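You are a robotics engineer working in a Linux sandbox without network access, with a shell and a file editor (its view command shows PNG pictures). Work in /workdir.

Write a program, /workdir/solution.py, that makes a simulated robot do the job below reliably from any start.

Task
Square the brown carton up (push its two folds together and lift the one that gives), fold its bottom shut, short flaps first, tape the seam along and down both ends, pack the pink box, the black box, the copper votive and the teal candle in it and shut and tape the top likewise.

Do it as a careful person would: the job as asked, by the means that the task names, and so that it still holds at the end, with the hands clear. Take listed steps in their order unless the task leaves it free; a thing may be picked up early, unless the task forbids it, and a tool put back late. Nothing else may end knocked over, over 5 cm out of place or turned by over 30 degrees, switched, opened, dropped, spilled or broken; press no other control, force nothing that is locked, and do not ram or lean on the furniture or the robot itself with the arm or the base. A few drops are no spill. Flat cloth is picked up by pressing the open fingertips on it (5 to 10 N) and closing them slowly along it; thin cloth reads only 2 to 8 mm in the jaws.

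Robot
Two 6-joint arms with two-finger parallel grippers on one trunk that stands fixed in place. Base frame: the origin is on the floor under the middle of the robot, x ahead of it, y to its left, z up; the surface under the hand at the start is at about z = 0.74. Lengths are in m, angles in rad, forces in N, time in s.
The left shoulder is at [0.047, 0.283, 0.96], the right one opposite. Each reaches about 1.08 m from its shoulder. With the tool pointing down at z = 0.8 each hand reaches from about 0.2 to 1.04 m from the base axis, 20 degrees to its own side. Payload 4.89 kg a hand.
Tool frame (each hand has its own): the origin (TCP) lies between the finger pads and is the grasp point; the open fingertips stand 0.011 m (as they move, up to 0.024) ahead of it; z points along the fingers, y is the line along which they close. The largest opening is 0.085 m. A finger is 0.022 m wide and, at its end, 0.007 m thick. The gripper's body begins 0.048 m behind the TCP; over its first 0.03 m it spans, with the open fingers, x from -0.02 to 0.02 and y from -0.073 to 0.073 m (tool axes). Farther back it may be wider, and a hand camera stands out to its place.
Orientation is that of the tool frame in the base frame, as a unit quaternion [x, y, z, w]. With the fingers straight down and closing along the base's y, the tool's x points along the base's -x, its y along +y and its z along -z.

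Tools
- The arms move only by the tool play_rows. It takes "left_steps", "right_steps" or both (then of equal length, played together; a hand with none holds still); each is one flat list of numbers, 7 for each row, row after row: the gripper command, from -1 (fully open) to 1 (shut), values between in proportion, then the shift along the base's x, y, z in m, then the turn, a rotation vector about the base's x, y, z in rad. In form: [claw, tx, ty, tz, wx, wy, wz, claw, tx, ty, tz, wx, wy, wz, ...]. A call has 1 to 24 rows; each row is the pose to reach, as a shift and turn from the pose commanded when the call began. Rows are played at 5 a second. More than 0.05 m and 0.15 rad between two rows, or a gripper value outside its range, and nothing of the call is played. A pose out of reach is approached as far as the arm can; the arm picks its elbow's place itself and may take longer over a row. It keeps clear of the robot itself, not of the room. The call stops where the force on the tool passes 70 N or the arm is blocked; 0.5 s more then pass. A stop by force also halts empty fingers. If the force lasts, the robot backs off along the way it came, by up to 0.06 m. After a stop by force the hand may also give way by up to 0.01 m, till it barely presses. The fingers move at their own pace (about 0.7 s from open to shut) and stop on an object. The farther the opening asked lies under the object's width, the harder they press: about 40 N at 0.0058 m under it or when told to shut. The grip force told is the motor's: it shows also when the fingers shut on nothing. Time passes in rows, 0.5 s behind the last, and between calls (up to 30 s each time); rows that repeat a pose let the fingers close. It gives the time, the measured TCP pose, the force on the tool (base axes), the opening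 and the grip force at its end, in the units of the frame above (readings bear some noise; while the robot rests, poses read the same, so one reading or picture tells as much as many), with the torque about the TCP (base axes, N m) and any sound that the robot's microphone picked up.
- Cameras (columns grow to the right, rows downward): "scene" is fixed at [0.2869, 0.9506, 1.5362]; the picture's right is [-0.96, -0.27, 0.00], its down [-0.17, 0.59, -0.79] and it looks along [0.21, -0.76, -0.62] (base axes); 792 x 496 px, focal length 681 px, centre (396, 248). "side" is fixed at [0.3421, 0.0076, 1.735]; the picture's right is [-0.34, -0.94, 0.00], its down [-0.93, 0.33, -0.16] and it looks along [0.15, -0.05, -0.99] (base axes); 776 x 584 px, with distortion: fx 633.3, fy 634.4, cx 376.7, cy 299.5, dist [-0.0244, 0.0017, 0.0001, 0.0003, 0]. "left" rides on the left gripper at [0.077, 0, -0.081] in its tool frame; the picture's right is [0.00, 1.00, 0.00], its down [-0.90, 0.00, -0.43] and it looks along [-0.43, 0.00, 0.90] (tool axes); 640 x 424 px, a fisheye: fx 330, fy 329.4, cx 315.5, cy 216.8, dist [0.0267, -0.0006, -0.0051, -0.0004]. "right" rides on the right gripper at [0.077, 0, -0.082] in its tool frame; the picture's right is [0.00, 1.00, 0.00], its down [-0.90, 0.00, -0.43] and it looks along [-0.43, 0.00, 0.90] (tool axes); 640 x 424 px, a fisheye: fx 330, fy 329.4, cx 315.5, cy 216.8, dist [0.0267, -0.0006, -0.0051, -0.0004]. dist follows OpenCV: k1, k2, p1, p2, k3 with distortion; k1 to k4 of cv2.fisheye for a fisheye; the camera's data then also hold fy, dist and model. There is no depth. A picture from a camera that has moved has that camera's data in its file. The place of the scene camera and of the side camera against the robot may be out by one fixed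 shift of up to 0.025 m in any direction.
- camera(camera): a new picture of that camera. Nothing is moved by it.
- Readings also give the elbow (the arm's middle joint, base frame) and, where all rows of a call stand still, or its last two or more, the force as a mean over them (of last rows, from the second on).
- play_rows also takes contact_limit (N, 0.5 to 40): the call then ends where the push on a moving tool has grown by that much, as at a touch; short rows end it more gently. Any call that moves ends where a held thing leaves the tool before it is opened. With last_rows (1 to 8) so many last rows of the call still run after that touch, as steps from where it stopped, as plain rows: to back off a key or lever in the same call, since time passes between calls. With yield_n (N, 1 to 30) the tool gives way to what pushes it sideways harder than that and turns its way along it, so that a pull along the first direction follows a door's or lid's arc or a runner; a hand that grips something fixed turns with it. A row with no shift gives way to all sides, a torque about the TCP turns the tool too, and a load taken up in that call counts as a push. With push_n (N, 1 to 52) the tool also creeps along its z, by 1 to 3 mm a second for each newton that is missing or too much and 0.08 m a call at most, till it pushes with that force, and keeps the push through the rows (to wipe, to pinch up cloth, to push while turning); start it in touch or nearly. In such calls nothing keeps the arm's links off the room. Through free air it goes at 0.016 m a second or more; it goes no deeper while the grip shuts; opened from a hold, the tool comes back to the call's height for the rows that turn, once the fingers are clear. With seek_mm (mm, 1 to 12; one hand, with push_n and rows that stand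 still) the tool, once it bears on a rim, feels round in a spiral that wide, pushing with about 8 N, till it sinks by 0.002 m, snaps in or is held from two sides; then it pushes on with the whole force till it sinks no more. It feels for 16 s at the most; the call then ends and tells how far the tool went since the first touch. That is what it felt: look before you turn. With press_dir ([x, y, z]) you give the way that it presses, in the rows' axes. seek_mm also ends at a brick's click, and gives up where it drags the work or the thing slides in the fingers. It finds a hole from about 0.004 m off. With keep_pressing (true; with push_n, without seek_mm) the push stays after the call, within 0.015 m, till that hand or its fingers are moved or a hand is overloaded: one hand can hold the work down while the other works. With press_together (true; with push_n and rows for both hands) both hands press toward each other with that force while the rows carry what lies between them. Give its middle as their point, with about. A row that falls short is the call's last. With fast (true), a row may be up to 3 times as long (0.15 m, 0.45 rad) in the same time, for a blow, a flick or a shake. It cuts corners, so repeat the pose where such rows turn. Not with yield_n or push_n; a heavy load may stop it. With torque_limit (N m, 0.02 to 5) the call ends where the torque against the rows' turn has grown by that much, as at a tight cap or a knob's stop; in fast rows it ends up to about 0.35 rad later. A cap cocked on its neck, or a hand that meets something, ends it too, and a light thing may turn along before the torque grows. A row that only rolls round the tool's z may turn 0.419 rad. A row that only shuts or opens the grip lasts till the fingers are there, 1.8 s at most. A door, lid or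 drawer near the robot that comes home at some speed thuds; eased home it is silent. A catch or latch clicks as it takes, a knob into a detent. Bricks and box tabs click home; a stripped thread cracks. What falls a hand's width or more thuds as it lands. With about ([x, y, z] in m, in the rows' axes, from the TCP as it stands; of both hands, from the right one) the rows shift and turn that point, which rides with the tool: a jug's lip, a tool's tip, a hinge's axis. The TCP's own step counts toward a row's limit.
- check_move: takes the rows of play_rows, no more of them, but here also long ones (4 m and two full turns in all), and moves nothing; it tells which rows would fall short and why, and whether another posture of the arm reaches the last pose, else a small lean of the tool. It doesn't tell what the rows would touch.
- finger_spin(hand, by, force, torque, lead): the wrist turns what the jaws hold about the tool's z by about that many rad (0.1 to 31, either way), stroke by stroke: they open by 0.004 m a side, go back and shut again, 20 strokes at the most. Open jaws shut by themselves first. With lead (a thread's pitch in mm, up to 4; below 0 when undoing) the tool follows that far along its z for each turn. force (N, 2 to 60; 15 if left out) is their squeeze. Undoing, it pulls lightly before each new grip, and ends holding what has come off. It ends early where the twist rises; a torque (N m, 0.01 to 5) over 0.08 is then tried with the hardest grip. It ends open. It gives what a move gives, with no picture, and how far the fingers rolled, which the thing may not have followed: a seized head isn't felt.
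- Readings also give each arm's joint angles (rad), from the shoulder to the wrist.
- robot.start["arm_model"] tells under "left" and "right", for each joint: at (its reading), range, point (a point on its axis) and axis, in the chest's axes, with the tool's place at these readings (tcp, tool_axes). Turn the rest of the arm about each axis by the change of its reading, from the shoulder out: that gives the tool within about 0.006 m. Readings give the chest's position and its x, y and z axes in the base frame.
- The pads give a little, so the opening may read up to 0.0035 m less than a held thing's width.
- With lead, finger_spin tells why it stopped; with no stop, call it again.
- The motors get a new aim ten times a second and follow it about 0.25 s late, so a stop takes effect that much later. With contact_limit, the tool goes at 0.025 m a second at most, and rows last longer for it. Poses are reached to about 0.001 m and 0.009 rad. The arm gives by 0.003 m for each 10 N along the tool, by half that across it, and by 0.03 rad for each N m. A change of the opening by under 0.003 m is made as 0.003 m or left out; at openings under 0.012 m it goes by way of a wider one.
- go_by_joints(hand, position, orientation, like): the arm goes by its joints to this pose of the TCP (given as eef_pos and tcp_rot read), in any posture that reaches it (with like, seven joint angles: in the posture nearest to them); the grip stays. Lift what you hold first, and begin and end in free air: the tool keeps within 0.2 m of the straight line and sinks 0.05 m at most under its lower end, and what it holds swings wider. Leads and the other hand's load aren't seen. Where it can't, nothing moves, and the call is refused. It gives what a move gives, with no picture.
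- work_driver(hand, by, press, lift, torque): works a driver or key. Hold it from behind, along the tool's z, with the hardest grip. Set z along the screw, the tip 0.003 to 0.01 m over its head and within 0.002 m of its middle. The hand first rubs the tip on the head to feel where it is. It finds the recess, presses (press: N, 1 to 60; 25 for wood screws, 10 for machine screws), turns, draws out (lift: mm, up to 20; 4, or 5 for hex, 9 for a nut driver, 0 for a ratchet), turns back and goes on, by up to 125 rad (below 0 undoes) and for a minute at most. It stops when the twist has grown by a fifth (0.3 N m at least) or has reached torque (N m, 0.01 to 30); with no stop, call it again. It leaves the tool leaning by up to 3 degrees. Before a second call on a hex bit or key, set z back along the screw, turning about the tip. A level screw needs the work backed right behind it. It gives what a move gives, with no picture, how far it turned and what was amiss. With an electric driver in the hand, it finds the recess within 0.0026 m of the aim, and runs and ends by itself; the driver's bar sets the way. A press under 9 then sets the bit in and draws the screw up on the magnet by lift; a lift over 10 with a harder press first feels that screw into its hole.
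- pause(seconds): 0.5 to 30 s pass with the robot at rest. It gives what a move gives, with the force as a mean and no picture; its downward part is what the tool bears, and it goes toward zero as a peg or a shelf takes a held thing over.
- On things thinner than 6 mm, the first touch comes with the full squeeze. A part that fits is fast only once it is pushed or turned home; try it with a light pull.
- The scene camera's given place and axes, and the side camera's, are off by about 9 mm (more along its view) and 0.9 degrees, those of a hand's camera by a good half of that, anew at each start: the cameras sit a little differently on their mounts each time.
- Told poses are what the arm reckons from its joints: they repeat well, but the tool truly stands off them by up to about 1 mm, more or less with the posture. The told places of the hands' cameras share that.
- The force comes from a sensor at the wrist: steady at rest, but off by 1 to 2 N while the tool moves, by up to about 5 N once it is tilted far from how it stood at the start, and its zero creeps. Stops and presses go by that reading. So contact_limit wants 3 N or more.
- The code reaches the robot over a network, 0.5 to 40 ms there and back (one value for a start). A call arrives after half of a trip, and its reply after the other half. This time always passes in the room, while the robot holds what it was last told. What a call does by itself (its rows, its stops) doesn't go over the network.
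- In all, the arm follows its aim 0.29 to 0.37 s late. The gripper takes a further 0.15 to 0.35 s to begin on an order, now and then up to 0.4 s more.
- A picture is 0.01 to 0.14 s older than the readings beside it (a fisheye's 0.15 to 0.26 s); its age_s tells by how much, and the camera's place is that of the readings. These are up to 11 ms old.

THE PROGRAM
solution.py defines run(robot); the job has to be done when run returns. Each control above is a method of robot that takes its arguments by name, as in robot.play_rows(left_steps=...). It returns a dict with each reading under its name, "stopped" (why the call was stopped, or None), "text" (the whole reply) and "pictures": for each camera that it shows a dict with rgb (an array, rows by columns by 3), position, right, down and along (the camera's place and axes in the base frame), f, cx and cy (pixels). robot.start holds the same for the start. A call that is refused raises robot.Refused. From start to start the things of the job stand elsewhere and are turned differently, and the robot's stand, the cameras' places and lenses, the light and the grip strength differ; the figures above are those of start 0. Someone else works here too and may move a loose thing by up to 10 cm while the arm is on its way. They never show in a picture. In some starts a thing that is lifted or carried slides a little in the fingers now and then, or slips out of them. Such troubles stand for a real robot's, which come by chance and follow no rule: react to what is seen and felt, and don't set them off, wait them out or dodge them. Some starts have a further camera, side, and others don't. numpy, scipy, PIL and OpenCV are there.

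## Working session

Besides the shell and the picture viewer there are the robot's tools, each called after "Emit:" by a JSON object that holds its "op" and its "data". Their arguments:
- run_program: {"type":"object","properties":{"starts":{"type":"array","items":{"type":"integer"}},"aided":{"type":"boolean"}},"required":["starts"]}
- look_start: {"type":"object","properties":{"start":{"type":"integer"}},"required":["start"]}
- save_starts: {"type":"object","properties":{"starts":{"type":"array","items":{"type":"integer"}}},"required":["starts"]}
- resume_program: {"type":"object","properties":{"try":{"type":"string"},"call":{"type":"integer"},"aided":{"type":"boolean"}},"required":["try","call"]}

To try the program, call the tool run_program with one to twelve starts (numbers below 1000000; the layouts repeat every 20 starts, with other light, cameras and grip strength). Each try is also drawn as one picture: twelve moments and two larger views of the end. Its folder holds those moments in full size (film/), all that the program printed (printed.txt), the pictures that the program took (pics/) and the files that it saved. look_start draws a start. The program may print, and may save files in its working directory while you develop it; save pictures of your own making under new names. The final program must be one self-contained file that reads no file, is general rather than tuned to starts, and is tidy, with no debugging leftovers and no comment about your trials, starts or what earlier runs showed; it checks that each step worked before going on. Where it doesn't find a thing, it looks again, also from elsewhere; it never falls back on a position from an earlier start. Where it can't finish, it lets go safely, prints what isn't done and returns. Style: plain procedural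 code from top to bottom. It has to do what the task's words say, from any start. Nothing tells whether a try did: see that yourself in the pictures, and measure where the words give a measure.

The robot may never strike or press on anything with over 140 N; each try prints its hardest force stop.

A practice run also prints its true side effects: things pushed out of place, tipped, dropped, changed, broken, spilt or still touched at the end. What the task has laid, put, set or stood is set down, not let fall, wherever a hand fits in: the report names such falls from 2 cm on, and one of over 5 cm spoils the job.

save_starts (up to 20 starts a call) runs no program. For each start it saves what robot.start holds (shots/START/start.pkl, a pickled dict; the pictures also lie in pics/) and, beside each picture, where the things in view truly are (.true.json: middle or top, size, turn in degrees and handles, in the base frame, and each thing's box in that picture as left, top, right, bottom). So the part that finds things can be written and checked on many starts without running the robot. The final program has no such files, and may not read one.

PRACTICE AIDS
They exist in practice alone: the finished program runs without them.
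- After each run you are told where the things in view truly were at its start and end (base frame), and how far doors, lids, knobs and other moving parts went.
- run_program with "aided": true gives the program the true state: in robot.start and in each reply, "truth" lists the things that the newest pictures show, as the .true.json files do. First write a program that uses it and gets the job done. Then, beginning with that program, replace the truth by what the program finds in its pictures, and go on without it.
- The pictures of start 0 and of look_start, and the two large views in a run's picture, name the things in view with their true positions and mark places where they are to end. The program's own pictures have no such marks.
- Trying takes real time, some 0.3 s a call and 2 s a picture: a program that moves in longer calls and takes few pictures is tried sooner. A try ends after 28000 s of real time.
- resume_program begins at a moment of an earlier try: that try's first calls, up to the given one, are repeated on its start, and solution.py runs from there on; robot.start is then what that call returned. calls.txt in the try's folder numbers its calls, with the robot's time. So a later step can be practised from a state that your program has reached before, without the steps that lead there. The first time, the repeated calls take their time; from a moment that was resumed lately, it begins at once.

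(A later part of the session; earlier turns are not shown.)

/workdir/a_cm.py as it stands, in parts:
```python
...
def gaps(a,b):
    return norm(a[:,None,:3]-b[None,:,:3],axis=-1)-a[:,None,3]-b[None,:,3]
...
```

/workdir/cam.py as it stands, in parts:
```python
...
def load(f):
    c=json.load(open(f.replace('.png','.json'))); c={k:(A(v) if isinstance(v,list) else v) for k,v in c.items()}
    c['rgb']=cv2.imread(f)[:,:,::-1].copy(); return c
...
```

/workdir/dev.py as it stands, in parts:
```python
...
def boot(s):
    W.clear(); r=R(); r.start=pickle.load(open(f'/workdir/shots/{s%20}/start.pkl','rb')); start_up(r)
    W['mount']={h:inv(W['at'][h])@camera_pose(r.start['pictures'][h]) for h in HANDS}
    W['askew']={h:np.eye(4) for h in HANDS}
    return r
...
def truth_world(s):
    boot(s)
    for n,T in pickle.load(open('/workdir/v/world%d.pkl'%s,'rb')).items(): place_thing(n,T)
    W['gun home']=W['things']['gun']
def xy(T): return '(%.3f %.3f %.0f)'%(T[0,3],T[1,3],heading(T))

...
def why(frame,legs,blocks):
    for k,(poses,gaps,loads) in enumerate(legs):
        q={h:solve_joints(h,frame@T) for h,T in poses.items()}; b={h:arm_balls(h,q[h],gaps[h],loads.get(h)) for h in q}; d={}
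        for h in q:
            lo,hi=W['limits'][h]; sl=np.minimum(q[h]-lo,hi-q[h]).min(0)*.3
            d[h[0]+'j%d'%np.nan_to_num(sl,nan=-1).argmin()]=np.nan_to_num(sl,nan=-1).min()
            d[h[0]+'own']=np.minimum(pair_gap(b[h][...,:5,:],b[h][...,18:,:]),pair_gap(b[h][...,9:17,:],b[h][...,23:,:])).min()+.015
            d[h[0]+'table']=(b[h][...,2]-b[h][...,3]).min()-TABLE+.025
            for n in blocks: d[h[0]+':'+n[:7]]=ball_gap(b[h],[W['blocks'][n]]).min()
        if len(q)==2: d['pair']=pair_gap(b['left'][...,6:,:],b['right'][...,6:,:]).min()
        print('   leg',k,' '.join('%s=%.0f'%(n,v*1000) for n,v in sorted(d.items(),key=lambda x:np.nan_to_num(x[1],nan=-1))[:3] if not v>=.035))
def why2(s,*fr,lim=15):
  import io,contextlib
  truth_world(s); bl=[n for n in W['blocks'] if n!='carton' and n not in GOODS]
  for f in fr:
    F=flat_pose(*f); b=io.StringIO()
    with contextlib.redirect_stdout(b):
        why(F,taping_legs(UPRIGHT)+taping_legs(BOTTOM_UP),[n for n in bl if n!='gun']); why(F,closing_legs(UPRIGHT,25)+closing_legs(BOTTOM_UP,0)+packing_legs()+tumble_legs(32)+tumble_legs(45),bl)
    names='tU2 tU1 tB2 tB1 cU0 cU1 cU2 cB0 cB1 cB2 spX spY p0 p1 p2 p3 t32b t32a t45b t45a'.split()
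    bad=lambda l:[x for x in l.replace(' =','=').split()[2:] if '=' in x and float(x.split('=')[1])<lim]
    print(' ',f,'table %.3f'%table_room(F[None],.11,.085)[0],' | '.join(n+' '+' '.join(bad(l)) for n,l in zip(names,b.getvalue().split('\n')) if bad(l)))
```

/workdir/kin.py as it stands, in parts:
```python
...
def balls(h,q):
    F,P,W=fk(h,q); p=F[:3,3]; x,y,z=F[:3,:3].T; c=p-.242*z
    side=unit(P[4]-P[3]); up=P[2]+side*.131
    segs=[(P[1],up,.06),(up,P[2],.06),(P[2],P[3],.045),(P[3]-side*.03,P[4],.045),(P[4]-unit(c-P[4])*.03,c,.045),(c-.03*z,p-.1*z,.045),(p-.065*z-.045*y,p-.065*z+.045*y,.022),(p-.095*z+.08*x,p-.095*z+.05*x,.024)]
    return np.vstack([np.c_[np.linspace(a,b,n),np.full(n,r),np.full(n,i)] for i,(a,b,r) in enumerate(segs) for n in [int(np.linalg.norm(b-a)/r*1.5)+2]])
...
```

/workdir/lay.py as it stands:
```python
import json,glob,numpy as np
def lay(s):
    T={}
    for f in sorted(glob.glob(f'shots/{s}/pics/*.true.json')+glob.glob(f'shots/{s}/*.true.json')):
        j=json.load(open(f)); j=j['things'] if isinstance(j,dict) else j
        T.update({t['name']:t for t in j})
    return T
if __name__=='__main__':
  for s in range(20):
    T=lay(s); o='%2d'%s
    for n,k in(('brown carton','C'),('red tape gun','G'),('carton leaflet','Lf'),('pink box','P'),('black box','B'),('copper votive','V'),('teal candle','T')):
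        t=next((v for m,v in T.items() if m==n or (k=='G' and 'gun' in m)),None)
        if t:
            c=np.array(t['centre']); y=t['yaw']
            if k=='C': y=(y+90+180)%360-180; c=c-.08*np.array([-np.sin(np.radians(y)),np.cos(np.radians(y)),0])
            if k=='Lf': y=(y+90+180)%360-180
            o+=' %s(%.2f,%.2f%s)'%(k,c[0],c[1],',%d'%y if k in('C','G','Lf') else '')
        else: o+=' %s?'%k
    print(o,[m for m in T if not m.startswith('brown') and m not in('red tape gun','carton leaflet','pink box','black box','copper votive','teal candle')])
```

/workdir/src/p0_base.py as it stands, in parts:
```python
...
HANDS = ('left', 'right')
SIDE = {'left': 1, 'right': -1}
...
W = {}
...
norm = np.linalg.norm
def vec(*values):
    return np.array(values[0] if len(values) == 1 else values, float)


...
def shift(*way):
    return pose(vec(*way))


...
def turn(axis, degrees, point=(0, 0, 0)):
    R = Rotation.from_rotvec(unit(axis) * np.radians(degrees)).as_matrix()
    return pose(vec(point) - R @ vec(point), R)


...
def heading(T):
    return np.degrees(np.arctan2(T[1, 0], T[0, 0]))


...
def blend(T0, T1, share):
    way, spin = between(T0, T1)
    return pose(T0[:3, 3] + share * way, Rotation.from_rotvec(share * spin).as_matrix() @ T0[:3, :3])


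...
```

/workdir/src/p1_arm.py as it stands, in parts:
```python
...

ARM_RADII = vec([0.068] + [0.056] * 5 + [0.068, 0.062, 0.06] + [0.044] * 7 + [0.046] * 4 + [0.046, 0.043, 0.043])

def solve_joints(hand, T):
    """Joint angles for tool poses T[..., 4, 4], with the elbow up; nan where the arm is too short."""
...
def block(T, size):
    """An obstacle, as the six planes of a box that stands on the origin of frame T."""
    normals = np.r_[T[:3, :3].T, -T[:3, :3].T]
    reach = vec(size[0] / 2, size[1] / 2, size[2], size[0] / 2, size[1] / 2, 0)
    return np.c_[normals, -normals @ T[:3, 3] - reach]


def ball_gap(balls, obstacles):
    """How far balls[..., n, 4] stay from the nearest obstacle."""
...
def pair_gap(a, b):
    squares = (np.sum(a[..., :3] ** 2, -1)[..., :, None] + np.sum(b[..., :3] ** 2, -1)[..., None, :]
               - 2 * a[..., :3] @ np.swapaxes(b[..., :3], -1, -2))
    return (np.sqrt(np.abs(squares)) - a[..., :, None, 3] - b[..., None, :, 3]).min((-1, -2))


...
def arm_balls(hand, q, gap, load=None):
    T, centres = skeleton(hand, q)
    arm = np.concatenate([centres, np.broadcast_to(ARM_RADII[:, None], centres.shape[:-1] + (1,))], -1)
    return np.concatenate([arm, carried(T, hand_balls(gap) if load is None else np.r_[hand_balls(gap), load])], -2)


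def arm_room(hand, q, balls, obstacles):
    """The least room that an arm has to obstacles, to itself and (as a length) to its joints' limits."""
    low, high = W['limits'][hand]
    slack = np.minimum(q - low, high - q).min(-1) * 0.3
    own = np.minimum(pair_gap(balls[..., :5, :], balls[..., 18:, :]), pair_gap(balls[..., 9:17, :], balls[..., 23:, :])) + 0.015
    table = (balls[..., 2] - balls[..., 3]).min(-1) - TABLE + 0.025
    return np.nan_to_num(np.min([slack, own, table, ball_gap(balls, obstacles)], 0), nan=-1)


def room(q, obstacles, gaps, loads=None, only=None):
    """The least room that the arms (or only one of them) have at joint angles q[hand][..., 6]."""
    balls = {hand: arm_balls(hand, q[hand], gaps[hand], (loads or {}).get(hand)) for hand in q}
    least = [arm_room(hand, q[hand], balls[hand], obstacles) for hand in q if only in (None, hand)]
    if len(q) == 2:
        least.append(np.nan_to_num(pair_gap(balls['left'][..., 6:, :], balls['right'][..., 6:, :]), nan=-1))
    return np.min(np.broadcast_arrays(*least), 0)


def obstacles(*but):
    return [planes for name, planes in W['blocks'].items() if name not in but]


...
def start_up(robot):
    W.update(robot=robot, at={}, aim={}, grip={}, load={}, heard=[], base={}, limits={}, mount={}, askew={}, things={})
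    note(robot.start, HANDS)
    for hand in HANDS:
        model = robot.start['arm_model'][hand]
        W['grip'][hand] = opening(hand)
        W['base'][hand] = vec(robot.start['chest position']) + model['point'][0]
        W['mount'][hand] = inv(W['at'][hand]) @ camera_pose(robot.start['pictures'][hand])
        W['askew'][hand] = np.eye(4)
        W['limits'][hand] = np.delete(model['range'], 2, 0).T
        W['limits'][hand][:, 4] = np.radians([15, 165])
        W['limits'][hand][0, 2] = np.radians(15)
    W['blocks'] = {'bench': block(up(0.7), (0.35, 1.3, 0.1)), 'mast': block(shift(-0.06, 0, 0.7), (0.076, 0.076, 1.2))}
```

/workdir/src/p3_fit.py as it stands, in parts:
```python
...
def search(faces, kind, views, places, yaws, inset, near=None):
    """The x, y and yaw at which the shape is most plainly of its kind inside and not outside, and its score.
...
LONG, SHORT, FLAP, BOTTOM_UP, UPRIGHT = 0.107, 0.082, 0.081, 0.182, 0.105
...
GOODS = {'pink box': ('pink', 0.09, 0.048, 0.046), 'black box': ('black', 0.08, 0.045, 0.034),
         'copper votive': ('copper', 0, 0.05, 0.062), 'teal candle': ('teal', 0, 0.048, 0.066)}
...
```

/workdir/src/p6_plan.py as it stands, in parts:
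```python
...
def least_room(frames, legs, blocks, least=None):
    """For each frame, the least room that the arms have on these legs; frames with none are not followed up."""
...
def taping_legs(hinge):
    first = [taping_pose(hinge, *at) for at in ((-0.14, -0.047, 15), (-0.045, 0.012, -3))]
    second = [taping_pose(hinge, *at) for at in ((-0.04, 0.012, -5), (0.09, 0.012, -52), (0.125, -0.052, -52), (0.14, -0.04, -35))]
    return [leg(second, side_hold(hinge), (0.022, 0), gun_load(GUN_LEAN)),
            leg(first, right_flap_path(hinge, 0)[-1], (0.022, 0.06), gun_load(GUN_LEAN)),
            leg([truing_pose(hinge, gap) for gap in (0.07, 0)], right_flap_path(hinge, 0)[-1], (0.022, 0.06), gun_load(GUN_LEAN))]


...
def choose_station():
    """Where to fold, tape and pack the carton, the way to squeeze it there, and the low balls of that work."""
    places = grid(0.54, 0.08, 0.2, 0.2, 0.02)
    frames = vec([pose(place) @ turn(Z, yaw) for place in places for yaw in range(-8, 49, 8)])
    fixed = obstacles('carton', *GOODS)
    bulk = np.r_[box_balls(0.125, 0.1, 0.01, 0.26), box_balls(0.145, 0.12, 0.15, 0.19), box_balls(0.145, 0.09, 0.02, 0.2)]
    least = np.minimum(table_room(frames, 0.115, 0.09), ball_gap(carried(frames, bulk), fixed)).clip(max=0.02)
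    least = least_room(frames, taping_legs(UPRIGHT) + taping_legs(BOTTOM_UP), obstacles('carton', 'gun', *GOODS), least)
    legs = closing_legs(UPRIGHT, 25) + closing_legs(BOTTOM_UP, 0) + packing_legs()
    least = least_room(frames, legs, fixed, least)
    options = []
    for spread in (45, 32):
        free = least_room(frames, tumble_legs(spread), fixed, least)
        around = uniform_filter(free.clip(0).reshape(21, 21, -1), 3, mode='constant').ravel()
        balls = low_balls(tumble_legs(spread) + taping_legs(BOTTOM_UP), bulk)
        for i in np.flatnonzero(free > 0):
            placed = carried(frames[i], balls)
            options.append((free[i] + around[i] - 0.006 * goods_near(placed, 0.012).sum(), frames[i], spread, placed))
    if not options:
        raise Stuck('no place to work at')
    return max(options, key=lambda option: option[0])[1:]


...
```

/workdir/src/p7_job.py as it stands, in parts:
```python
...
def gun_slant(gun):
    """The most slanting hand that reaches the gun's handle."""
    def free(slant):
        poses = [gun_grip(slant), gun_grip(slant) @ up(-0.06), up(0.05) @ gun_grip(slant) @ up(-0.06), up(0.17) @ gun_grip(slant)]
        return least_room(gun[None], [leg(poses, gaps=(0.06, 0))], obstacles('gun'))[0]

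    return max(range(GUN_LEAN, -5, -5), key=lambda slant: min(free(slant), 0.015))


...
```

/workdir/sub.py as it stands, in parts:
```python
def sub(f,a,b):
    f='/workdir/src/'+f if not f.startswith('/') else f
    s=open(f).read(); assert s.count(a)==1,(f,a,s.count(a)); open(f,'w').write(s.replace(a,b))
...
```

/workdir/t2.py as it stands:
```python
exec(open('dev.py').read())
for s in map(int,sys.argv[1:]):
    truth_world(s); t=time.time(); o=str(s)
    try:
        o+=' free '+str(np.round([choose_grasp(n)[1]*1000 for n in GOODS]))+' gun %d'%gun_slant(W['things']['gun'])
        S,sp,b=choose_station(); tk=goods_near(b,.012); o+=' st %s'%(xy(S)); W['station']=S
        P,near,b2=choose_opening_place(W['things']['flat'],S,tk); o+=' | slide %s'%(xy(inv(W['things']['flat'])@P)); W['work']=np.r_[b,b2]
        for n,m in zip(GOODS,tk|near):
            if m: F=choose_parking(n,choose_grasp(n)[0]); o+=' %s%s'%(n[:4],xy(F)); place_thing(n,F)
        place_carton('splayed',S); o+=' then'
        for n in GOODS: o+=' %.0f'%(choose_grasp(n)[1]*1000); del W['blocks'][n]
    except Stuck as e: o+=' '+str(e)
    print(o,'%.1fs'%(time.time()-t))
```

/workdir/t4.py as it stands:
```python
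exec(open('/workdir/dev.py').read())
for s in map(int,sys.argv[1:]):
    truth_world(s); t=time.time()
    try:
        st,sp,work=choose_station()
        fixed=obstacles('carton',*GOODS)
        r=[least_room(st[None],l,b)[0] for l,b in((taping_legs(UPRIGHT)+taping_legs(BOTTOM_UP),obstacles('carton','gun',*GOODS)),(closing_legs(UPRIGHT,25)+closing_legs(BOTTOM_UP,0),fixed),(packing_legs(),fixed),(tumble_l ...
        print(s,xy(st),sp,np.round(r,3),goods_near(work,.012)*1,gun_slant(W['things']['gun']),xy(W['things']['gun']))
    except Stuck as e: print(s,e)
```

```bash
cd /workdir && cat >> a_cm.py <<'EOF'
print()
for kind,hand,P,text in out:
    m=re.search(r'(\w+) hand would fall short: row (\d+).*?\(row \d+: ([^;]*)',text)
    if not m: continue
    k=int(m[2])-1; h=m[1]
    q={h:solve_joints(h,blend(P[h][max(k-1,0)],P[h][k],.5)) for h in HANDS}; b={h:arm_balls(h,q[h],0.085) for h in HANDS}
    own=pair_gap(b[h][:5],b[h][18:]); pr=gaps(b['left'],b['right']); bench=ball_gap(b[h][7:],[W['blocks']['bench']])
    if 'body' in m[3] and own>.025 and bench>.005:
        print('body',h,k,q[h].round(2),'elb',(b[h][7,:3]*1000).round(),'own %.0f'%(own*1000),'mast',[int(1000*ball_gap(x[None],[W['blocks']['mast']])) for x in b[h][:9]])
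    if 'other' in m[3] and pr.min()>.005:
        i,j=np.unravel_index(pr.argmin(),pr.shape); print('pair',i,j,'%.0f'%(pr.min()*1000))
EOF
python3 a_cm.py | sed -n '/^$/,$p'
```

```text
pair 20 6 11
body left 16 [-0.63 -1.05  2.51  1.25  1.03 -0.46] elb [-195.  146. 1173.] own 27 mast [202, 178, 142, 105, 69, 33, -11, 46, 96]
body left 6 [-0.63 -1.15  2.56  1.52  0.67  0.07] elb [-214.  136. 1132.] own 92 mast [202, 176, 138, 100, 62, 24, 7, 53, 90]
body right 7 [-0.63 -1.05  2.23  1.17  1.67 -0.39] elb [-196. -145. 1171.] own 55 mast [202, 178, 142, 105, 69, 32, -9, 45, 95]
pair 6 26 33
body left 6 [-0.76 -0.89  2.48  1.04  0.57 -0.99] elb [-131.  143. 1229.] own 56 mast [213, 187, 150, 112, 75, 37, -12, 43, 88]
pair 20 6 28
body right 10 [-0.63 -1.04  2.5   1.52  1.3  -0.92] elb [-195. -148. 1176.] own 44 mast [202, 178, 142, 106, 71, 35, -11, 48, 99]
pair 7 20 7
body right 17 [-0.65 -0.92  2.73  1.83  0.43  0.06] elb [-166. -158. 1216.] own 42 mast [204, 182, 147, 113, 78, 44, -1, 57, 107]
body left 10 [-0.64 -1.05  2.56  1.    0.73  0.74] elb [-193.  144. 1173.] own 39 mast [203, 178, 141, 105, 68, 32, -13, 43, 93]
pair 5 20 38
body left 20 [-0.9  -0.91  2.74  1.67  0.65 -1.82] elb [ -95.  114. 1220.] own 42 mast [227, 195, 152, 108, 64, 20, -34, 13, 53]
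pair 6 20 29
pair 20 6 38
body right 17 [-0.99 -0.91  2.46  0.89  0.89  0.48] elb [ -66. -102. 1222.] own 28 mast [238, 203, 156, 110, 63, 17, -41, 2, 37]
pair 45 6 29
body left 0 [-0.65 -1.34  2.6   1.66  1.03  1.8 ] elb [-227.  114. 1058.] own 69 mast [203, 174, 132, 91, 49, 7, 20, 67, 105]
pair 6 20 36
pair 26 6 7
body left 4 [-0.64 -1.    2.39  1.34  1.12  1.55] elb [-185.  151. 1191.] own 66 mast [202, 179, 144, 108, 73, 38, -9, 51, 101]
body right 8 [-0.64 -1.1   2.28  1.24  1.69 -1.73] elb [-201. -137. 1153.] own 45 mast [203, 177, 140, 102, 64, 26, -5, 41, 87]
pair 0 18 7
body right 19 [-0.88 -0.91  2.64  1.44  0.7  -2.6 ] elb [-102. -117. 1219.] own 43 mast [225, 194, 151, 108, 65, 22, -32, 16, 57]
body right 6 [-0.76 -0.88  2.34  1.23  1.23  0.47] elb [-130. -143. 1230.] own 34 mast [214, 188, 150, 113, 75, 37, -11, 43, 88]
body left 3 [-0.67 -0.93  2.51  1.01  0.52 -0.71] elb [-164.  153. 1213.] own 70 mast [205, 182, 147, 111, 76, 41, -5, 53, 102]
body right 13 [-0.79 -0.89  2.45  1.28  1.13 -0.61] elb [-124. -137. 1228.] own 36 mast [216, 189, 150, 111, 72, 34, -16, 37, 81]
pair 5 20 23
body left 4 [-0.63 -1.01  2.56  1.58  0.64 -0.29] elb [-189.  151. 1186.] own 80 mast [202, 179, 143, 108, 72, 37, -9, 51, 101]
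pair 6 25 18
body left 19 [-0.63 -1.19  2.66  1.96  1.06 -1.24] elb [-218.  132. 1119.] own 65 mast [202, 175, 137, 98, 59, 21, 12, 58, 95]
body right 17 [-0.64 -1.    2.74  2.01  1.11 -2.01] elb [-183. -150. 1191.] own 36 mast [203, 180, 144, 108, 73, 37, -9, 50, 100]
pair 18 6 10
body left 5 [-0.63 -1.07  2.62  1.7   0.83 -1.44] elb [-200.  144. 1165.] own 59 mast [202, 177, 141, 104, 68, 31, -5, 44, 95]
pair 6 21 36
pair 6 20 29
pair 5 28 41
body right 10 [-0.64 -1.02  2.57  1.49  1.03  0.47] elb [-190. -148. 1181.] own 26 mast [203, 179, 143, 107, 71, 35, -12, 47, 98]
pair 26 5 12
body left 7 [-0.63 -1.05  2.55  1.47  1.16  2.11] elb [-196.  145. 1170.] own 49 mast [202, 178, 141, 105, 68, 32, -9, 44, 95]
pair 4 20 16
```

```bash
cd /workdir && cat > a_cm2.py <<'EOF'
exec(open('dev.py').read()); import re,collections
boot(0); out=pickle.load(open(glob.glob('runs/037*')[0]+'/cm.pkl','rb'))
def gaps(a,b): return norm(a[:,None,:3]-b[None,:,:3],axis=-1)-a[:,None,3]-b[None,:,3]
ARM_RADII[:7]=[.088,.08,.08,.085,.09,.095,.104]
res=collections.defaultdict(list)
for kind,hand,P,text in out:
    m=re.search(r'fall short: row (\d+).*?\(row \d+: ([^;]*)',text)
    if not m or m[1]=='1': continue
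    k=int(m[1])-1
    b={h:arm_balls(h,solve_joints(h,blend(P[h][max(k-1,0)],P[h][k],.5)),0.085) for h in HANDS}
    c=[]
    for h in HANDS:
        g=gaps(b[h][:5],b[h][18:]); i,j=np.unravel_index(g.argmin(),g.shape); c.append((g.min(),'own %d-%d'%(i,min(j+18,28))))
        for n in W['blocks']:
            g=[ball_gap(x[None],[W['blocks'][n]]) for x in b[h]]; c.append((min(g),n+' %d'%min(np.argmin(g),28)))
    g=gaps(b['left'],b['right']); i,j=np.unravel_index(g.argmin(),g.shape); c.append((g.min(),'pair %d'%min(i,j,9)))
    g,n=min(c); res[n].append(int(g*1000))
for k in sorted(res): print(k,sorted(res[k]) if len(res[k])<45 else (min(res[k]),max(res[k])))
EOF
python3 a_cm2.py
```

```text
bench 18 [-12]
bench 28 [-12, -12, -8, -6, -4, -2]
mast 5 [-26]
mast 6 [-77, -70, -69, -68, -54, -52, -52, -51, -49, -48, -48, -47, -47, -47, -46, -45, -45, -45, -45, -45, -45, -41, -41, -41, -40, -37, -28, -24, -23, -22, -17, -8]
own 0-25 [-2, -2, -1]
own 0-26 [-17, -15, -15, -15, -14, -13, -13, -13, -12, -12, -12, -12, -11, -11, -11, -11, -10, -10, -10, -9, -9, -9, -9, -9, -9, -9, -8, -7, -5, -1]
own 0-28 [-9, -9, -8, -7, -7, -6, -6, -5, -4, -4, -4, -4, -3, -3, -3, -2, -2, -2, -2, -2, -1, -1, -1, -1, -1, 0, 0, 0, 0, 0, 0, 0, 1, 1, 1]
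own 1-18 [-10, -8, -5, -4, -4, -3, -2, 0, 0, 0]
own 2-20 [-6, 0]
pair 4 [-43]
pair 5 [-27, -21, -16, -7, -1, 2]
pair 6 [-41, -36, -36, -35, -28, -28, -26, -25, -24, -17, -15, -14, -7, -6, -6, -2, 0, 0, 1]
pair 9 (-26, 3)
```

```bash
cd /workdir && cat > a_cm3.py <<'EOF'
exec(open('dev.py').read()); import re,collections
boot(0); out=pickle.load(open(glob.glob('runs/037*')[0]+'/cm.pkl','rb'))
S=[]
for kind,hand,P,text in out:
    m=re.search(r'(\w+) hand would fall short: row (\d+).*?\(row \d+: ([^;]*)',text)
    if not m or m[2]=='1': continue
    k=int(m[2])-1; h=m[1]
    b=arm_balls(h,solve_joints(h,blend(P[h][max(k-1,0)],P[h][k],.5)),0.085)
    if 'body' in m[3] and pair_gap(b[:5],b[18:])>.025 and ball_gap(b[7:],[W['blocks']['bench']])>.005: S.append(b[[0,6],:3]*(1,SIDE[h],1))
S=vec(S)
def d(v):
    p=S[:,:1]+(S[:,1:]-S[:,:1])*np.linspace(0,v[1],80)[:,None]
    return norm(p[...,:2]-(v[0],0),axis=-1).min(1)-v[2]
r=least_squares(d,[-.06,.95,.13],loss='soft_l1',f_scale=.002); print(r.x,(d(r.x)*1000).round())
def d2(v):
    p=S[:,:1]+(S[:,1:]-S[:,:1])*np.linspace(0,v[1],80)[:,None]
    return norm((np.abs(p[...,:2]-(v[0],0))-v[3]).clip(0),axis=-1).min(1)-v[2]
r=least_squares(d2,[-.06,.95,.1,.03],loss='soft_l1',f_scale=.002); print(r.x,(d2(r.x)*1000).round())
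EOF
python3 a_cm3.py
```

```text
[0.2204 0.1858 0.2996] [ 0. -0.  0. -1.  1.  1. -0. -0.  3.  0. -0. -1. -1. -0. -1.  0. -0.  0.  0.  0.  0.]
[ 0.1429  0.1757  0.4703 -0.1526] [ 0. -0.  0. -1.  1.  1. -0. -0.  3.  0. -0. -1. -1. -0. -1.  0. -0.  0.  0.  0.  0.]
```

```bash
cd /workdir && cat >> a_cm3.py <<'EOF'
for x0 in (-.1,-.08,-.06,-.04):
    r=least_squares(lambda v:d([x0,*v]),[.93,.13],loss='soft_l1',f_scale=.002,bounds=([.8,0],[1.3,1])); print(x0,r.x,(d([x0,*r.x])*1000).round())
ARM_RADII[:7]=[.088,.08,.08,.085,.09,.095,.104]
for size,x0 in ((0.076,-.06),(.02,-.06),(.01,-.06),(.01,-.08)):
    B=block(shift(x0,0,.7),(size,size,1.2))
    print(size,x0,[int(1000*ball_gap(np.c_[np.linspace(*s,7),ARM_RADII[:7]],[B])) for s in S])
EOF
python3 a_cm3.py | tail -8; grep -n "mast" -r runs/0[0-3]*/printed.txt | head -3
```

```text
-0.1 [0.9481 0.1098] [ 0. -1. -0. -1.  2.  5. -2. -1. 18.  2. -5. -4.  0.  1. -2.  3. -2.  1.  0.  0. -0.]
-0.08 [0.879  0.1237] [ 0. -2. -0. -0.  2.  6. -2. -3. 12.  2. -5. -5.  0.  2. -2.  3. -3.  1.  0.  1. -0.]
-0.06 [0.8123 0.1377] [ 0. -3. -0. -0.  2.  6. -2. -4.  7.  2. -5. -6.  1.  3. -2.  3. -4.  2. -0.  1. -0.]
-0.04 [0.8    0.1444] [  1.   0.   1.  -5.   3.   4.  -1. -15.  -6.   3.  -3. -15.  -5.   1.  -8.   3.  -1.   2.   2.   1.   1.]
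0.076 -0.06 [-47, -28, -45, -48, -47, -37, -49, -70, -77, -45, -41, -68, -47, -41, -52, -45, -23, -45, -41, -48, -45]
0.02 -0.06 [-19, 0, -17, -20, -19, -9, -21, -42, -49, -17, -13, -40, -19, -13, -24, -17, 4, -17, -13, -20, -17]
0.01 -0.06 [-14, 4, -12, -15, -14, -4, -16, -37, -44, -12, -8, -35, -14, -8, -19, -12, 9, -12, -8, -15, -12]
0.01 -0.08 [-17, -15, -18, -15, -15, -4, -19, -37, -38, -12, -26, -35, -14, -8, -19, -12, -10, -12, -19, -15, -18]
```

```bash
cd /workdir && python3 - <<'EOF'
from sub import *
sub('src/p1_arm.py',"ARM_RADII = vec([0.068] + [0.056] * 5 + [0.068, 0.062, 0.06] + [0.044] * 7","ARM_RADII = vec([0.088, 0.08, 0.08, 0.085, 0.09, 0.095, 0.104, 0.062, 0.06] + [0.044] * 7")
sub('src/p1_arm.py',"pair_gap(balls[..., 9:17, :], balls[..., 23:, :])) + 0.015","pair_gap(balls[..., 9:17, :], balls[..., 23:, :]) + 0.015)")
sub('src/p1_arm.py',"pair_gap(balls['left'][..., 6:, :], balls['right'][..., 6:, :])","pair_gap(balls['left'], balls['right'])")
sub('src/p1_arm.py',"block(shift(-0.06, 0, 0.7), (0.076, 0.076, 1.2))","block(shift(-0.08, 0, 0.7), (0.01, 0.01, 1.2))")
s=open('dev.py').read()
s=s.replace("pair_gap(b[h][...,9:17,:],b[h][...,23:,:])).min()+.015","pair_gap(b[h][...,9:17,:],b[h][...,23:,:])+.015).min()").replace("pair_gap(b['left'][...,6:,:],b['right'][...,6:,:])","pair_gap(b['left'],b['right'])")
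s=s.replace("tU2 tU1 tB2 tB1","tU2 tU1 tUt tB2 tB1 tBt")
open('dev.py','w').write(s)
EOF
cat sub.py; nproc; time ./par t4.py
```

```text
def sub(f,a,b):
    f='/workdir/src/'+f if not f.startswith('/') else f
    s=open(f).read(); assert s.count(a)==1,(f,a,s.count(a)); open(f,'w').write(s.replace(a,b))
def redef(f,first,nxt,new):
    f='/workdir/src/'+f; s=open(f).read(); a=s.index(first); b=s.index(nxt,a+1) if nxt else len(s); open(f,'w').write(s[:a]+new+s[b:])
2
0 (0.520 0.060 8) 45 [0.026 0.023 0.04  0.021] [0 0 0 0] 25 (0.549 0.374 10)
1 (0.540 0.100 16) 32 [0.025 0.023 0.04  0.034] [0 0 0 0] 25 (0.606 0.478 10)
2 (0.460 0.120 0) 45 [0.023 0.023 0.04  0.02 ] [0 0 0 0] 20 (0.472 0.455 3)
3 (0.560 0.020 16) 32 [0.007 0.023 0.04  0.024] [0 0 1 1] 25 (0.992 0.334 -42)
4 (0.420 0.020 8) 32 [0.018 0.023 0.04  0.025] [0 0 0 0] 15 (0.436 0.416 11)
5 (0.480 0.140 0) 45 [0.023 0.023 0.031 0.036] [0 0 0 0] 25 (0.499 0.475 10)
6 (0.420 0.020 8) 32 [0.018 0.023 0.04  0.025] [1 0 0 0] 15 (0.457 0.503 -3)
7 (0.520 0.080 16) 32 [0.021 0.023 0.04  0.04 ] [0 0 0 0] 25 (0.524 0.441 17)
8 (0.420 -0.020 0) 32 [0.023 0.023 0.04  0.029] [1 0 0 0] 15 (0.450 0.424 10)
9 (0.580 0.080 16) 32 [0.019 0.023 0.04  0.024] [0 0 0 0] 25 (0.870 0.254 -45)
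10 (0.420 -0.020 0) 45 [0.023 0.023 0.04  0.025] [1 0 1 1] 15 (0.438 0.553 14)
11 (0.500 0.120 24) 32 [0.018 0.023 0.04  0.021] [1 0 0 0] 20 (0.461 0.550 11)
12 (0.520 0.180 8) 32 [0.026 0.023 0.04  0.032] [0 0 0 0] 25 (0.611 0.555 8)
13 (0.440 0.080 -8) 45 [0.023 0.023 0.032 0.027] [0 0 0 0] 25 (0.517 0.424 -1)
14 (0.580 0.080 16) 32 [0.019 0.023 0.04  0.04 ] [0 0 0 0] 25 (0.829 0.265 -35)
15 (0.480 0.080 16) 32 [0.013 0.023 0.04  0.027] [0 0 0 0] 25 (0.520 0.463 16)
16 (0.400 0.020 8) 32 [0.014 0.023 0.04  0.013] [0 0 0 0] 10 (0.410 0.379 9)
17 (0.520 0.060 8) 32 [0.026 0.023 0.04  0.035] [0 0 0 0] 25 (0.547 0.403 6)
18 (0.460 0.020 8) 32 [0.021 0.023 0.04  0.04 ] [0 0 0 0] 25 (0.553 0.402 -13)
19 (0.420 0.040 16) 32 [0.013 0.023 0.04  0.015] [0 1 0 1] 10 (0.430 0.429 1)Traceback (most recent call last):
  File "<stdin>", line 2, in <module>
  File "/workdir/sub.py", line 3, in sub
    s=open(f).read(); assert s.count(a)==1,(f,a,s.count(a)); open(f,'w').write(s.replace(a,b))
      ~~~~^^^
FileNotFoundError: [Errno 2] No such file or directory: '/workdir/src/src/p1_arm.py'

real	0m18.914s
user	0m33.286s
sys	0m2.573s
```

```bash
cd /workdir && python3 - <<'EOF'
from sub import *
sub('p1_arm.py',"ARM_RADII = vec([0.068] + [0.056] * 5 + [0.068, 0.062, 0.06] + [0.044] * 7","ARM_RADII = vec([0.088, 0.08, 0.08, 0.085, 0.09, 0.095, 0.104, 0.062, 0.06] + [0.044] * 7")
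sub('p1_arm.py',"pair_gap(balls[..., 9:17, :], balls[..., 23:, :])) + 0.015","pair_gap(balls[..., 9:17, :], balls[..., 23:, :]) + 0.015)")
sub('p1_arm.py',"pair_gap(balls['left'][..., 6:, :], balls['right'][..., 6:, :])","pair_gap(balls['left'], balls['right'])")
sub('p1_arm.py',"block(shift(-0.06, 0, 0.7), (0.076, 0.076, 1.2))","block(shift(-0.08, 0, 0.7), (0.01, 0.01, 1.2))")
s=open('dev.py').read()
s=s.replace("pair_gap(b[h][...,9:17,:],b[h][...,23:,:])).min()+.015","pair_gap(b[h][...,9:17,:],b[h][...,23:,:])+.015).min()").replace("pair_gap(b['left'][...,6:,:],b['right'][...,6:,:])","pair_gap(b['left'],b['right'])")
s=s.replace("tU2 tU1 tB2 tB1","tU2 tU1 tUt tB2 tB1 tBt")
open('dev.py','w').write(s)
EOF
time ./par t4.py
```

```text
0 (0.540 0.080 16) 45 [0.02  0.023 0.04  0.021] [0 0 0 0] 25 (0.549 0.374 10)
1 (0.560 0.100 16) 32 [0.024 0.023 0.04  0.035] [0 0 0 0] 25 (0.606 0.478 10)
2 (0.520 0.120 24) 32 [0.015 0.023 0.04  0.021] [0 0 0 0] 10 (0.472 0.455 3)
3 (0.560 0.020 16) 32 [0.007 0.023 0.04  0.024] [0 0 1 1] 25 (0.992 0.334 -42)
4 (0.420 0.000 8) 32 [0.015 0.023 0.04  0.019] [0 0 0 0] 5 (0.436 0.416 11)
5 (0.500 0.020 8) 45 [0.021 0.023 0.04  0.034] [1 1 0 0] 20 (0.499 0.475 10)
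6 (0.480 0.080 24) 32 [0.009 0.011 0.04  0.015] [0 0 0 0] 10 (0.457 0.503 -3)
7 (0.540 0.080 16) 32 [0.02  0.023 0.04  0.025] [0 0 0 0] 25 (0.524 0.441 17)
8 (0.500 0.100 24) 32 [0.013 0.023 0.04  0.017] [0 0 0 0] 10 (0.450 0.424 10)
9 (0.580 0.080 16) 32 [0.019 0.016 0.04  0.024] [0 0 0 0] 25 (0.870 0.254 -45)
10 (0.420 0.000 8) 32 [0.015 0.023 0.04  0.015] [1 0 1 1] 10 (0.438 0.553 14)
11 (0.500 0.100 24) 32 [0.013 0.023 0.04  0.014] [1 0 0 0] 15 (0.461 0.550 11)
12 (0.500 0.020 8) 32 [0.021 0.023 0.04  0.036] [1 0 1 1] 25 (0.611 0.555 8)
13 (0.500 0.060 16) 32 [0.016 0.023 0.04  0.04 ] [0 0 0 1] 20 (0.517 0.424 -1)
14 (0.580 0.080 16) 32 [0.019 0.017 0.04  0.04 ] [0 0 0 0] 25 (0.829 0.265 -35)
15 (0.480 0.060 16) 32 [0.016 0.023 0.04  0.025] [1 0 0 0] 25 (0.520 0.463 16)
16 (0.400 0.000 8) 32 [0.015 0.023 0.04  0.012] [1 0 0 0] 0 (0.410 0.379 9)
17 (0.540 0.080 16) 45 [0.02  0.023 0.04  0.031] [0 0 0 0] 25 (0.547 0.403 6)
18 (0.480 0.020 8) 32 [0.021 0.023 0.04  0.038] [0 0 0 0] 25 (0.553 0.402 -13)
19 (0.440 0.040 16) 32 [0.012 0.019 0.04  0.01 ] [0 1 0 1] 0 (0.430 0.429 1)
real	0m15.737s
user	0m27.929s
sys	0m2.526s
```

```bash
cd /workdir && cat > t5.py <<'EOF'
exec(open('/workdir/dev.py').read())
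for s in map(int,sys.argv[1:]):
    truth_world(s)
    st,sp,work=choose_station()
    print(s,xy(st),[int(1000*least_room((st@turn(Z,a))[None],taping_legs(UPRIGHT)+taping_legs(BOTTOM_UP),obstacles('carton','gun',*GOODS))[0]) for a in (-6,-3,0,3,6,9)])
    if s in (4,6,16,19): why2(s,*[(st[0,3],st[1,3],heading(st)+a) for a in (0,6)],lim=20)
EOF
./par t5.py; for r in 1 6; do ./lg 036_start$r 2 9 -q | grep -E "shut|sleeve|open|splayed|=====" | cut -c1-100; done
```

```text
0 (0.540 0.080 16) [5, 17, 19, 14, 9, 5]
1 (0.560 0.100 16) [3, 13, 24, 18, 5, -7]
2 (0.520 0.120 24) [-18, -1, 14, 6, -5, -13]
3 (0.560 0.020 16) [16, 11, 7, 3, 1, 0]
4 (0.420 0.000 8) [-11, 4, 15, 10, 6, 3]
  (np.float64(0.42000000000000004), np.float64(0.0), np.float64(8.0)) table 0.103 tU2 lj4=15 | tB2 lj4=15 | t45a be=19
  (np.float64(0.42000000000000004), np.float64(0.0), np.float64(14.0)) table 0.097 tU2 lj4=7 | tB2 lj4=7 | cU2 lown=15
5 (0.500 0.020 8) [9, 20, 20, 15, 10, 6]
6 (0.480 0.080 24) [3, 11, 9, 5, 2, -4]
  (np.float64(0.48000000000000004), np.float64(0.08), np.float64(24.0)) table 0.100 tU2 lj4=9 | tB2 lj4=9 | cU2 lown=11 | t45a lown=15
  (np.float64(0.48000000000000004), np.float64(0.08), np.float64(30.0)) table 0.097 tU2 lj4=3 | tUt lown=19 | tB2 lj4=3 | tBt l:mast=9 | cU2 lown=-14 lj2=19
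7 (0.540 0.080 16) [5, 17, 19, 14, 9, 5]
8 (0.500 0.100 24) [-8, 8, 12, 8, 5, 2]
9 (0.580 0.080 16) [26, 24, 18, 9, -4, -15]
10 (0.420 0.000 8) [-11, 4, 15, 10, 6, 3]
11 (0.500 0.100 24) [-8, 8, 12, 8, 5, 2]
12 (0.500 0.020 8) [9, 21, 20, 15, 10, 6]
13 (0.500 0.060 16) [-2, 11, 16, 11, 7, 3]
14 (0.580 0.080 16) [26, 24, 18, 9, -4, -15]
15 (0.480 0.060 16) [-15, 0, 16, 11, 7, 4]
16 (0.400 0.000 8) [0, -1, 15, 10, 6, 3]
  (np.float64(0.4), np.float64(0.0), np.float64(8.0)) table 0.083 tU2 lj4=15 l:leaflet=19 | tU1 lown=16 | tB2 lj4=15 | t45a lown=12
  (np.float64(0.4), np.float64(0.0), np.float64(14.0)) table 0.076 tU2 lj4=7 | tB2 lj4=7 | cU2 lown=2 | t45a lown=18
17 (0.540 0.080 16) [5, 17, 19, 14, 9, 5]
18 (0.480 0.020 8) [-4, 8, 20, 15, 10, 6]
19 (0.440 0.040 16) [-11, 6, 12, 8, 4, 2]
  (np.float64(0.44000000000000006), np.float64(0.04), np.float64(15.999999999999996)) table 0.115 tU2 l:leaflet=12 lj4=12 | tB2 lj4=12 | cU2 lown=19 | t45b lown=18 | t45a lown=10
  (np.float64(0.44000000000000006), np.float64(0.04), np.float64(21.999999999999996)) table 0.111 tU2 lj4=5 | tB2 lj4=5 | cU2 lown=-7 | t45b lown=18 | t45a lown=18
 62.9 ===== 2 stand it on end
 91.9 sleeve [ 0.54 0.101 16.928 1.365 -0.509 0.313 0.836 3.494] 0.608 0.764
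 91.9 ===== 3 fold its bottom shut
 143.6 bottom shut [ 0.545 0.096 20.958 2.491 90. 90. 90. 90. ] 0.438 0.784
 143.6 ===== 4 tape its bottom
 265.2 bottom shut [ 0.545 0.094 21.542 3.123 90. 90. 90.001 89.967] 0.614 0.765
 265.2 ===== 5 turn it upright
 288.7 bottom shut [ 0.554 0.109 19.059 0.576 90. 89.884 90.001 90. ] 0.366 0.497
 311.4 open [ 0.54 0.101 14.47 -1.794 1.355 1.788 0.704 3.433] 0.461 0.656
 311.4 ===== 6 spread its top flaps
 336.1 splayed [ 0.535 0.097 15.423 -1.656 -19.671 -19.357 -18.853 -19.459] 0.333 0.56
 336.1 ===== 7 pack the goods
 466.1 splayed [ 0.536 0.097 15.386 -1.96 -19.661 -19.942 -18.933 -18.934] 0.391 0.588
 466.1 ===== 8 fold its top shut
 522.7 top shut [ 0.537 0.098 16.18 -2.555 90. 89.935 90. 89.967] 0.704 0.899
 522.7 ===== 9 tape its top
 638.7 top shut [ 0.536 0.096 16.598 -1.839 90. 90. 90. 89.934] 0.653 0.861
 113.5 ===== 2 stand it on end
 139.1 sleeve [ 0.502 -0.014 46.851 -6.35 4.751 -5.774 -4.405 -17.666] 0.285 0.217
 164.7 sleeve [ 0.497 -0.014 50.552 -2.484 4.186 -6.203 -4.659 -8.905] 0.286 0.218
 197.0 sleeve [0.42 0.021 8.815 0.293 1.229 1.463 0.085 2.414] 0.519 0.723
 197.0 ===== 3 fold its bottom shut
 247.4 bottom shut [ 0.423 0.017 12.458 2.01 90. 90. 90. 90. ] 0.439 0.809
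 247.4 ===== 4 tape its bottom
 363.6 bottom shut [ 0.423 0.015 12.668 3.152 90. 90. 90.001 89.883] 0.453 0.761
 363.6 ===== 5 turn it upright
 387.0 bottom shut [ 0.438 0.028 10.828 1.631 90. 89.966 89.999 90. ] 0.308 0.519
 410.6 open [ 0.42 0.02 7.227 -1.27 1.726 3.119 0.753 3.956] 0.375 0.609
 410.6 ===== 6 spread its top flaps
 434.9 splayed [ 0.423 0.029 8.315 -1.772 -16.776 -15.952 -20.682 -22.487] 0.285 0.555
 434.9 ===== 7 pack the goods
 567.4 splayed [ 0.423 0.029 8.481 -1.777 -17.306 -15.818 -20.976 -22.087] 0.436 0.611
 567.4 ===== 8 fold its top shut
 619.4 top shut [ 0.424 0.029 8.876 -3.127 90. 90. 90. 90. ] 0.698 0.909
 619.4 ===== 9 tape its top
```

```bash
cd /workdir && python3 - <<'EOF'
from sub import *
sub('p1_arm.py',"np.radians([15, 165])","np.radians([12, 168])")
sub('p6_plan.py',"""    least = least_room(frames, taping_legs(UPRIGHT) + taping_legs(BOTTOM_UP), obstacles('carton', 'gun', *GOODS), least)
""","""    for hinge, spin in ((UPRIGHT, 0), (BOTTOM_UP, 0), (BOTTOM_UP, 4)):
        least = least_room(frames @ turn(Z, spin), taping_legs(hinge), obstacles('carton', 'gun', *GOODS), least)
""")
sub('p7_job.py',"key=lambda slant: min(free(slant), 0.015))","key=lambda slant: min(free(slant), 0.01))")
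EOF
./par t4.py; ./par t2.py; ./lg 036_start6 2 | cut -c1-170 | head -50
```

```text
0 (0.520 0.020 16) 32 [0.023 0.023 0.04  0.04 ] [0 0 0 0] 25 (0.549 0.374 10)
1 (0.520 0.080 16) 32 [0.017 0.023 0.04  0.025] [0 0 0 0] 25 (0.606 0.478 10)
2 (0.500 0.040 16) 32 [0.026 0.023 0.04  0.028] [1 1 0 0] 15 (0.472 0.455 3)
3 (0.560 0.000 16) 32 [0.017 0.015 0.04  0.023] [0 1 1 1] 25 (0.992 0.334 -42)
4 (0.420 0.000 8) 32 [0.021 0.023 0.04  0.019] [0 0 0 0] 5 (0.436 0.416 11)
5 (0.500 0.080 24) 32 [0.024 0.023 0.04  0.031] [0 1 0 0] 20 (0.499 0.475 10)
6 (0.480 0.080 24) 32 [0.02  0.011 0.04  0.015] [0 0 0 0] 10 (0.457 0.503 -3)
7 (0.520 0.060 16) 32 [0.026 0.023 0.04  0.04 ] [0 0 0 0] 25 (0.524 0.441 17)
8 (0.440 -0.020 8) 32 [0.023 0.023 0.04  0.025] [1 0 0 0] 10 (0.450 0.424 10)
9 (0.460 -0.060 8) 32 [0.02  0.023 0.04  0.025] [0 1 1 0] 25 (0.870 0.254 -45)
10 (0.420 0.000 8) 32 [0.021 0.023 0.04  0.015] [1 0 1 1] 10 (0.438 0.553 14)
11 (0.500 0.100 24) 32 [0.021 0.023 0.04  0.014] [1 0 0 0] 15 (0.461 0.550 11)
12 (0.500 0.020 8) 32 [0.026 0.023 0.04  0.036] [1 0 1 1] 25 (0.611 0.555 8)
13 (0.500 0.060 16) 32 [0.026 0.023 0.04  0.04 ] [0 0 0 1] 20 (0.517 0.424 -1)
14 (0.560 0.060 16) 32 [0.026 0.023 0.04  0.031] [0 0 0 0] 25 (0.829 0.265 -35)
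15 (0.480 0.040 16) 32 [0.019 0.023 0.04  0.029] [1 0 0 0] 25 (0.520 0.463 16)
16 (0.400 0.000 8) 32 [0.016 0.023 0.04  0.012] [1 0 0 0] 0 (0.410 0.379 9)
17 (0.540 0.060 16) 32 [0.026 0.023 0.04  0.036] [0 0 0 0] 25 (0.547 0.403 6)
18 (0.480 0.020 16) 32 [0.023 0.023 0.04  0.04 ] [0 0 0 0] 25 (0.553 0.402 -13)
19 (0.440 0.040 16) 32 [0.012 0.019 0.04  0.01 ] [0 1 0 1] 5 (0.430 0.429 1)
0 free [21. 25. 24. 22.] gun 25 st (0.520 0.020 16) | slide (0.000 0.000 0) copp(0.780 -0.220 -165) then 21 25 40 40 2.4s
1 free [38. 36. 24. 40.] gun 25 st (0.520 0.080 16) | slide (0.000 0.000 0) then 9 36 22 26 2.4s
2 free [ 7. -2. 33. 19.] gun 15 st (0.500 0.040 16) | slide (0.000 0.000 -0) pink(0.420 -0.200 -101) blac(0.520 -0.220 -164) then 6 36 37 19 3.3s
3 free [-7. 36. 27. 40.] gun 25 st (0.560 0.000 16) | slide (-0.000 0.000 -0) no place to put the black box aside 1.8s
4 free [17. 33. 32. 21.] gun 5 st (0.420 0.000 8) | slide (0.000 0.000 -24) then 17 33 32 16 2.3s
5 free [31.  6. 19. 40.] gun 20 st (0.500 0.080 24) | slide (-0.000 -0.020 8) blac(0.740 -0.160 179) then 13 29 17 40 3.0s
6 free [40.  9. 24. 25.] gun 10 st (0.480 0.080 24) | slide (-0.014 0.042 -0) then 28 9 25 40 2.1s
7 free [40. -4. 27. 15.] gun 25 st (0.520 0.060 16) | slide (0.000 0.000 0) teal(0.820 -0.160 150) then 40 36 26 15 2.7s
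8 free [11. 36. 23. 22.] gun 10 st (0.440 -0.020 8) | slide (0.020 -0.020 0) pink(0.380 -0.220 -72) then 19 34 15 24 2.4s
9 free [28. 19. 40. 40.] gun 25 st (0.460 -0.060 8) | slide (-0.032 -0.054 -0) blac(0.580 0.240 -144) no place to put the copper votive aside 2.5s
10 free [ 8. 36. 17. 33.] gun 10 st (0.420 0.000 8) | slide (0.001 -0.020 24) pink(0.680 -0.120 -121) copp(0.780 -0.040 150) no place to put the teal candle aside 3.2s
11 free [32. 26. 22. 40.] gun 15 st (0.500 0.100 24) | slide (0.072 -0.053 8) pink(0.540 -0.140 -83) then 31 -8 22 40 2.8s
12 free [ 7. 21. 25. 18.] gun 25 st (0.500 0.020 8) | slide (0.000 0.000 0) pink(0.780 -0.100 -157) copp(0.740 0.180 -105) teal(0.880 -0.040 -165) then 27 36 20 15 3.4s
13 free [11. 19. 25. 40.] gun 20 st (0.500 0.060 16) | slide (0.042 -0.014 8) teal(0.720 -0.160 150) then 11 29 40 24 3.1s
14 free [20.  8. 40. 30.] gun 25 st (0.560 0.060 16) | slide (0.000 -0.000 -0) blac(0.440 -0.220 -119) then 40 36 40 20 2.8s
15 free [40. 13. 29. 36.] gun 25 st (0.480 0.040 16) | slide (0.060 -0.019 8) pink(0.480 -0.220 152) then 38 13 15 36 3.1s
16 free [ 7. 36. 22. 32.] gun 0 st (0.400 0.000 8) | slide (0.020 -0.001 0) pink(0.720 -0.140 136) then 31 36 21 40 1.8s
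17 free [13. 19. 38. 27.] gun 25 st (0.540 0.060 16) | slide (0.000 0.000 -0) then 13 36 20 27 2.5s
18 free [31. 35. 30. 28.] gun 25 st (0.480 0.020 16) | slide (0.000 -0.000 -0) then 15 36 30 39 2.0s
19 free [35.  8. 24. 23.] gun 5 st (0.440 0.040 16) | slide (0.024 -0.014 16) blac(0.680 -0.160 91) copp(0.440 -0.220 -165) teal(0.600 -0.240 -165) then 35 30 40 40 3.0s
 113.5 ===== 2 stand it on end
 119.4 l[304,58,986] F2,2,-1 o30 r[449,-42,1074] F0,0,1 o30
 123.3 l[299,57,870] F2,1,0 o30 r[334,-154,870] F0,0,2 o30
 127.3 l[361,67,826] F3,2,-1 o30 r[394,-145,828] F0,1,5 o30 @ 3 (right hand): TOUCH
 128.8 
 130.0 l[304,58,866] F3,2,-1 o30 r[336,-154,866] F0,0,1 o30
 135.5 l[341,39,970] F2,2,-1 o30 r[475,-98,1130] F0,0,1 o30
 139.1 l[428,89,1128] F0,0,-1 o30 r[427,-130,1128] F1,0,0 o30
139.1 pic 15 left
139.1 pic 16 right
 139.1 sleeve [ 0.502 -0.014 46.851 -6.35 4.751 -5.774 -4.405 -17.666] 0.285 0.217
 139.1 lying [ 0.492 -0.021 9.042 8.259 2.502 9.644 2.73 6.263] 0.509 0.817
 145.1 l[303,82,987] F3,2,0 o30 r[446,-62,1079] F0,0,1 o30
 148.8 l[300,57,870] F2,2,-1 o30 r[333,-154,869] F0,1,1 o30
 152.8 l[361,67,826] F2,2,-1 o30 r[395,-145,827] F0,0,1 o30 @ 3 (right hand): TOUCH
 154.2 
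 155.5 l[304,58,866] F3,1,-2 o30 r[337,-154,866] F0,0,0 o30
 161.0 l[350,24,1003] F2,2,-1 o30 r[466,-103,1111] F0,1,0 o30
 164.7 l[427,88,1129] F0,0,-1 o30 r[427,-130,1128] F0,-1,0 o30
164.7 pic 17 left
164.7 pic 18 right
 164.7 sleeve [ 0.497 -0.014 50.552 -2.484 4.186 -6.203 -4.659 -8.905] 0.286 0.218
 164.7 lying [ 0.492 -0.021 9.143 7.97 2.34 7.661 1.09 5.758] 0.501 0.794
 170.6 l[303,82,987] F3,2,-1 o30 r[446,-63,1080] F0,0,1 o30
 174.3 l[300,56,869] F2,2,0 o30 r[334,-156,870] F0,0,2 o30
 178.2 l[365,67,824] F2,2,0 o30 r[399,-144,824] F0,-1,1 o30
 180.3 l[365,67,824] F2,3,0 o4g23 r[399,-144,824] F-1,0,3 o4g23
 185.1 l[525,35,1038] F0,0,0 o4g23 r[314,5,1038] F0,-2,0 o4g23
 187.2 l[525,35,989] F-2,0,11 o4g23 r[313,5,986] F-2,-2,6 o4g22
 189.9 l[525,35,989] F0,-2,1 o30 r[313,5,985] F1,-2,1 o30
 191.2 l[531,-5,1042] F1,-1,0 o30 r[319,-34,1042] F0,-2,1 o30
 197.0 l[356,130,1129] F0,0,-1 o30 r[356,-90,1128] F0,0,0 o30
197.0 pic 19 left [0.407,0.102,0.871] -172.0 90 btf=1 lw=89
197.0 pic 20 right
 197.0 sleeve [0.42 0.021 8.815 0.293 1.229 1.463 0.085 2.414] 0.519 0.723
 197.0 lying [ 0.436 -0.013 4.562 7.942 4.543 0.643 0. -10.71 ] 0.298 0.316
```

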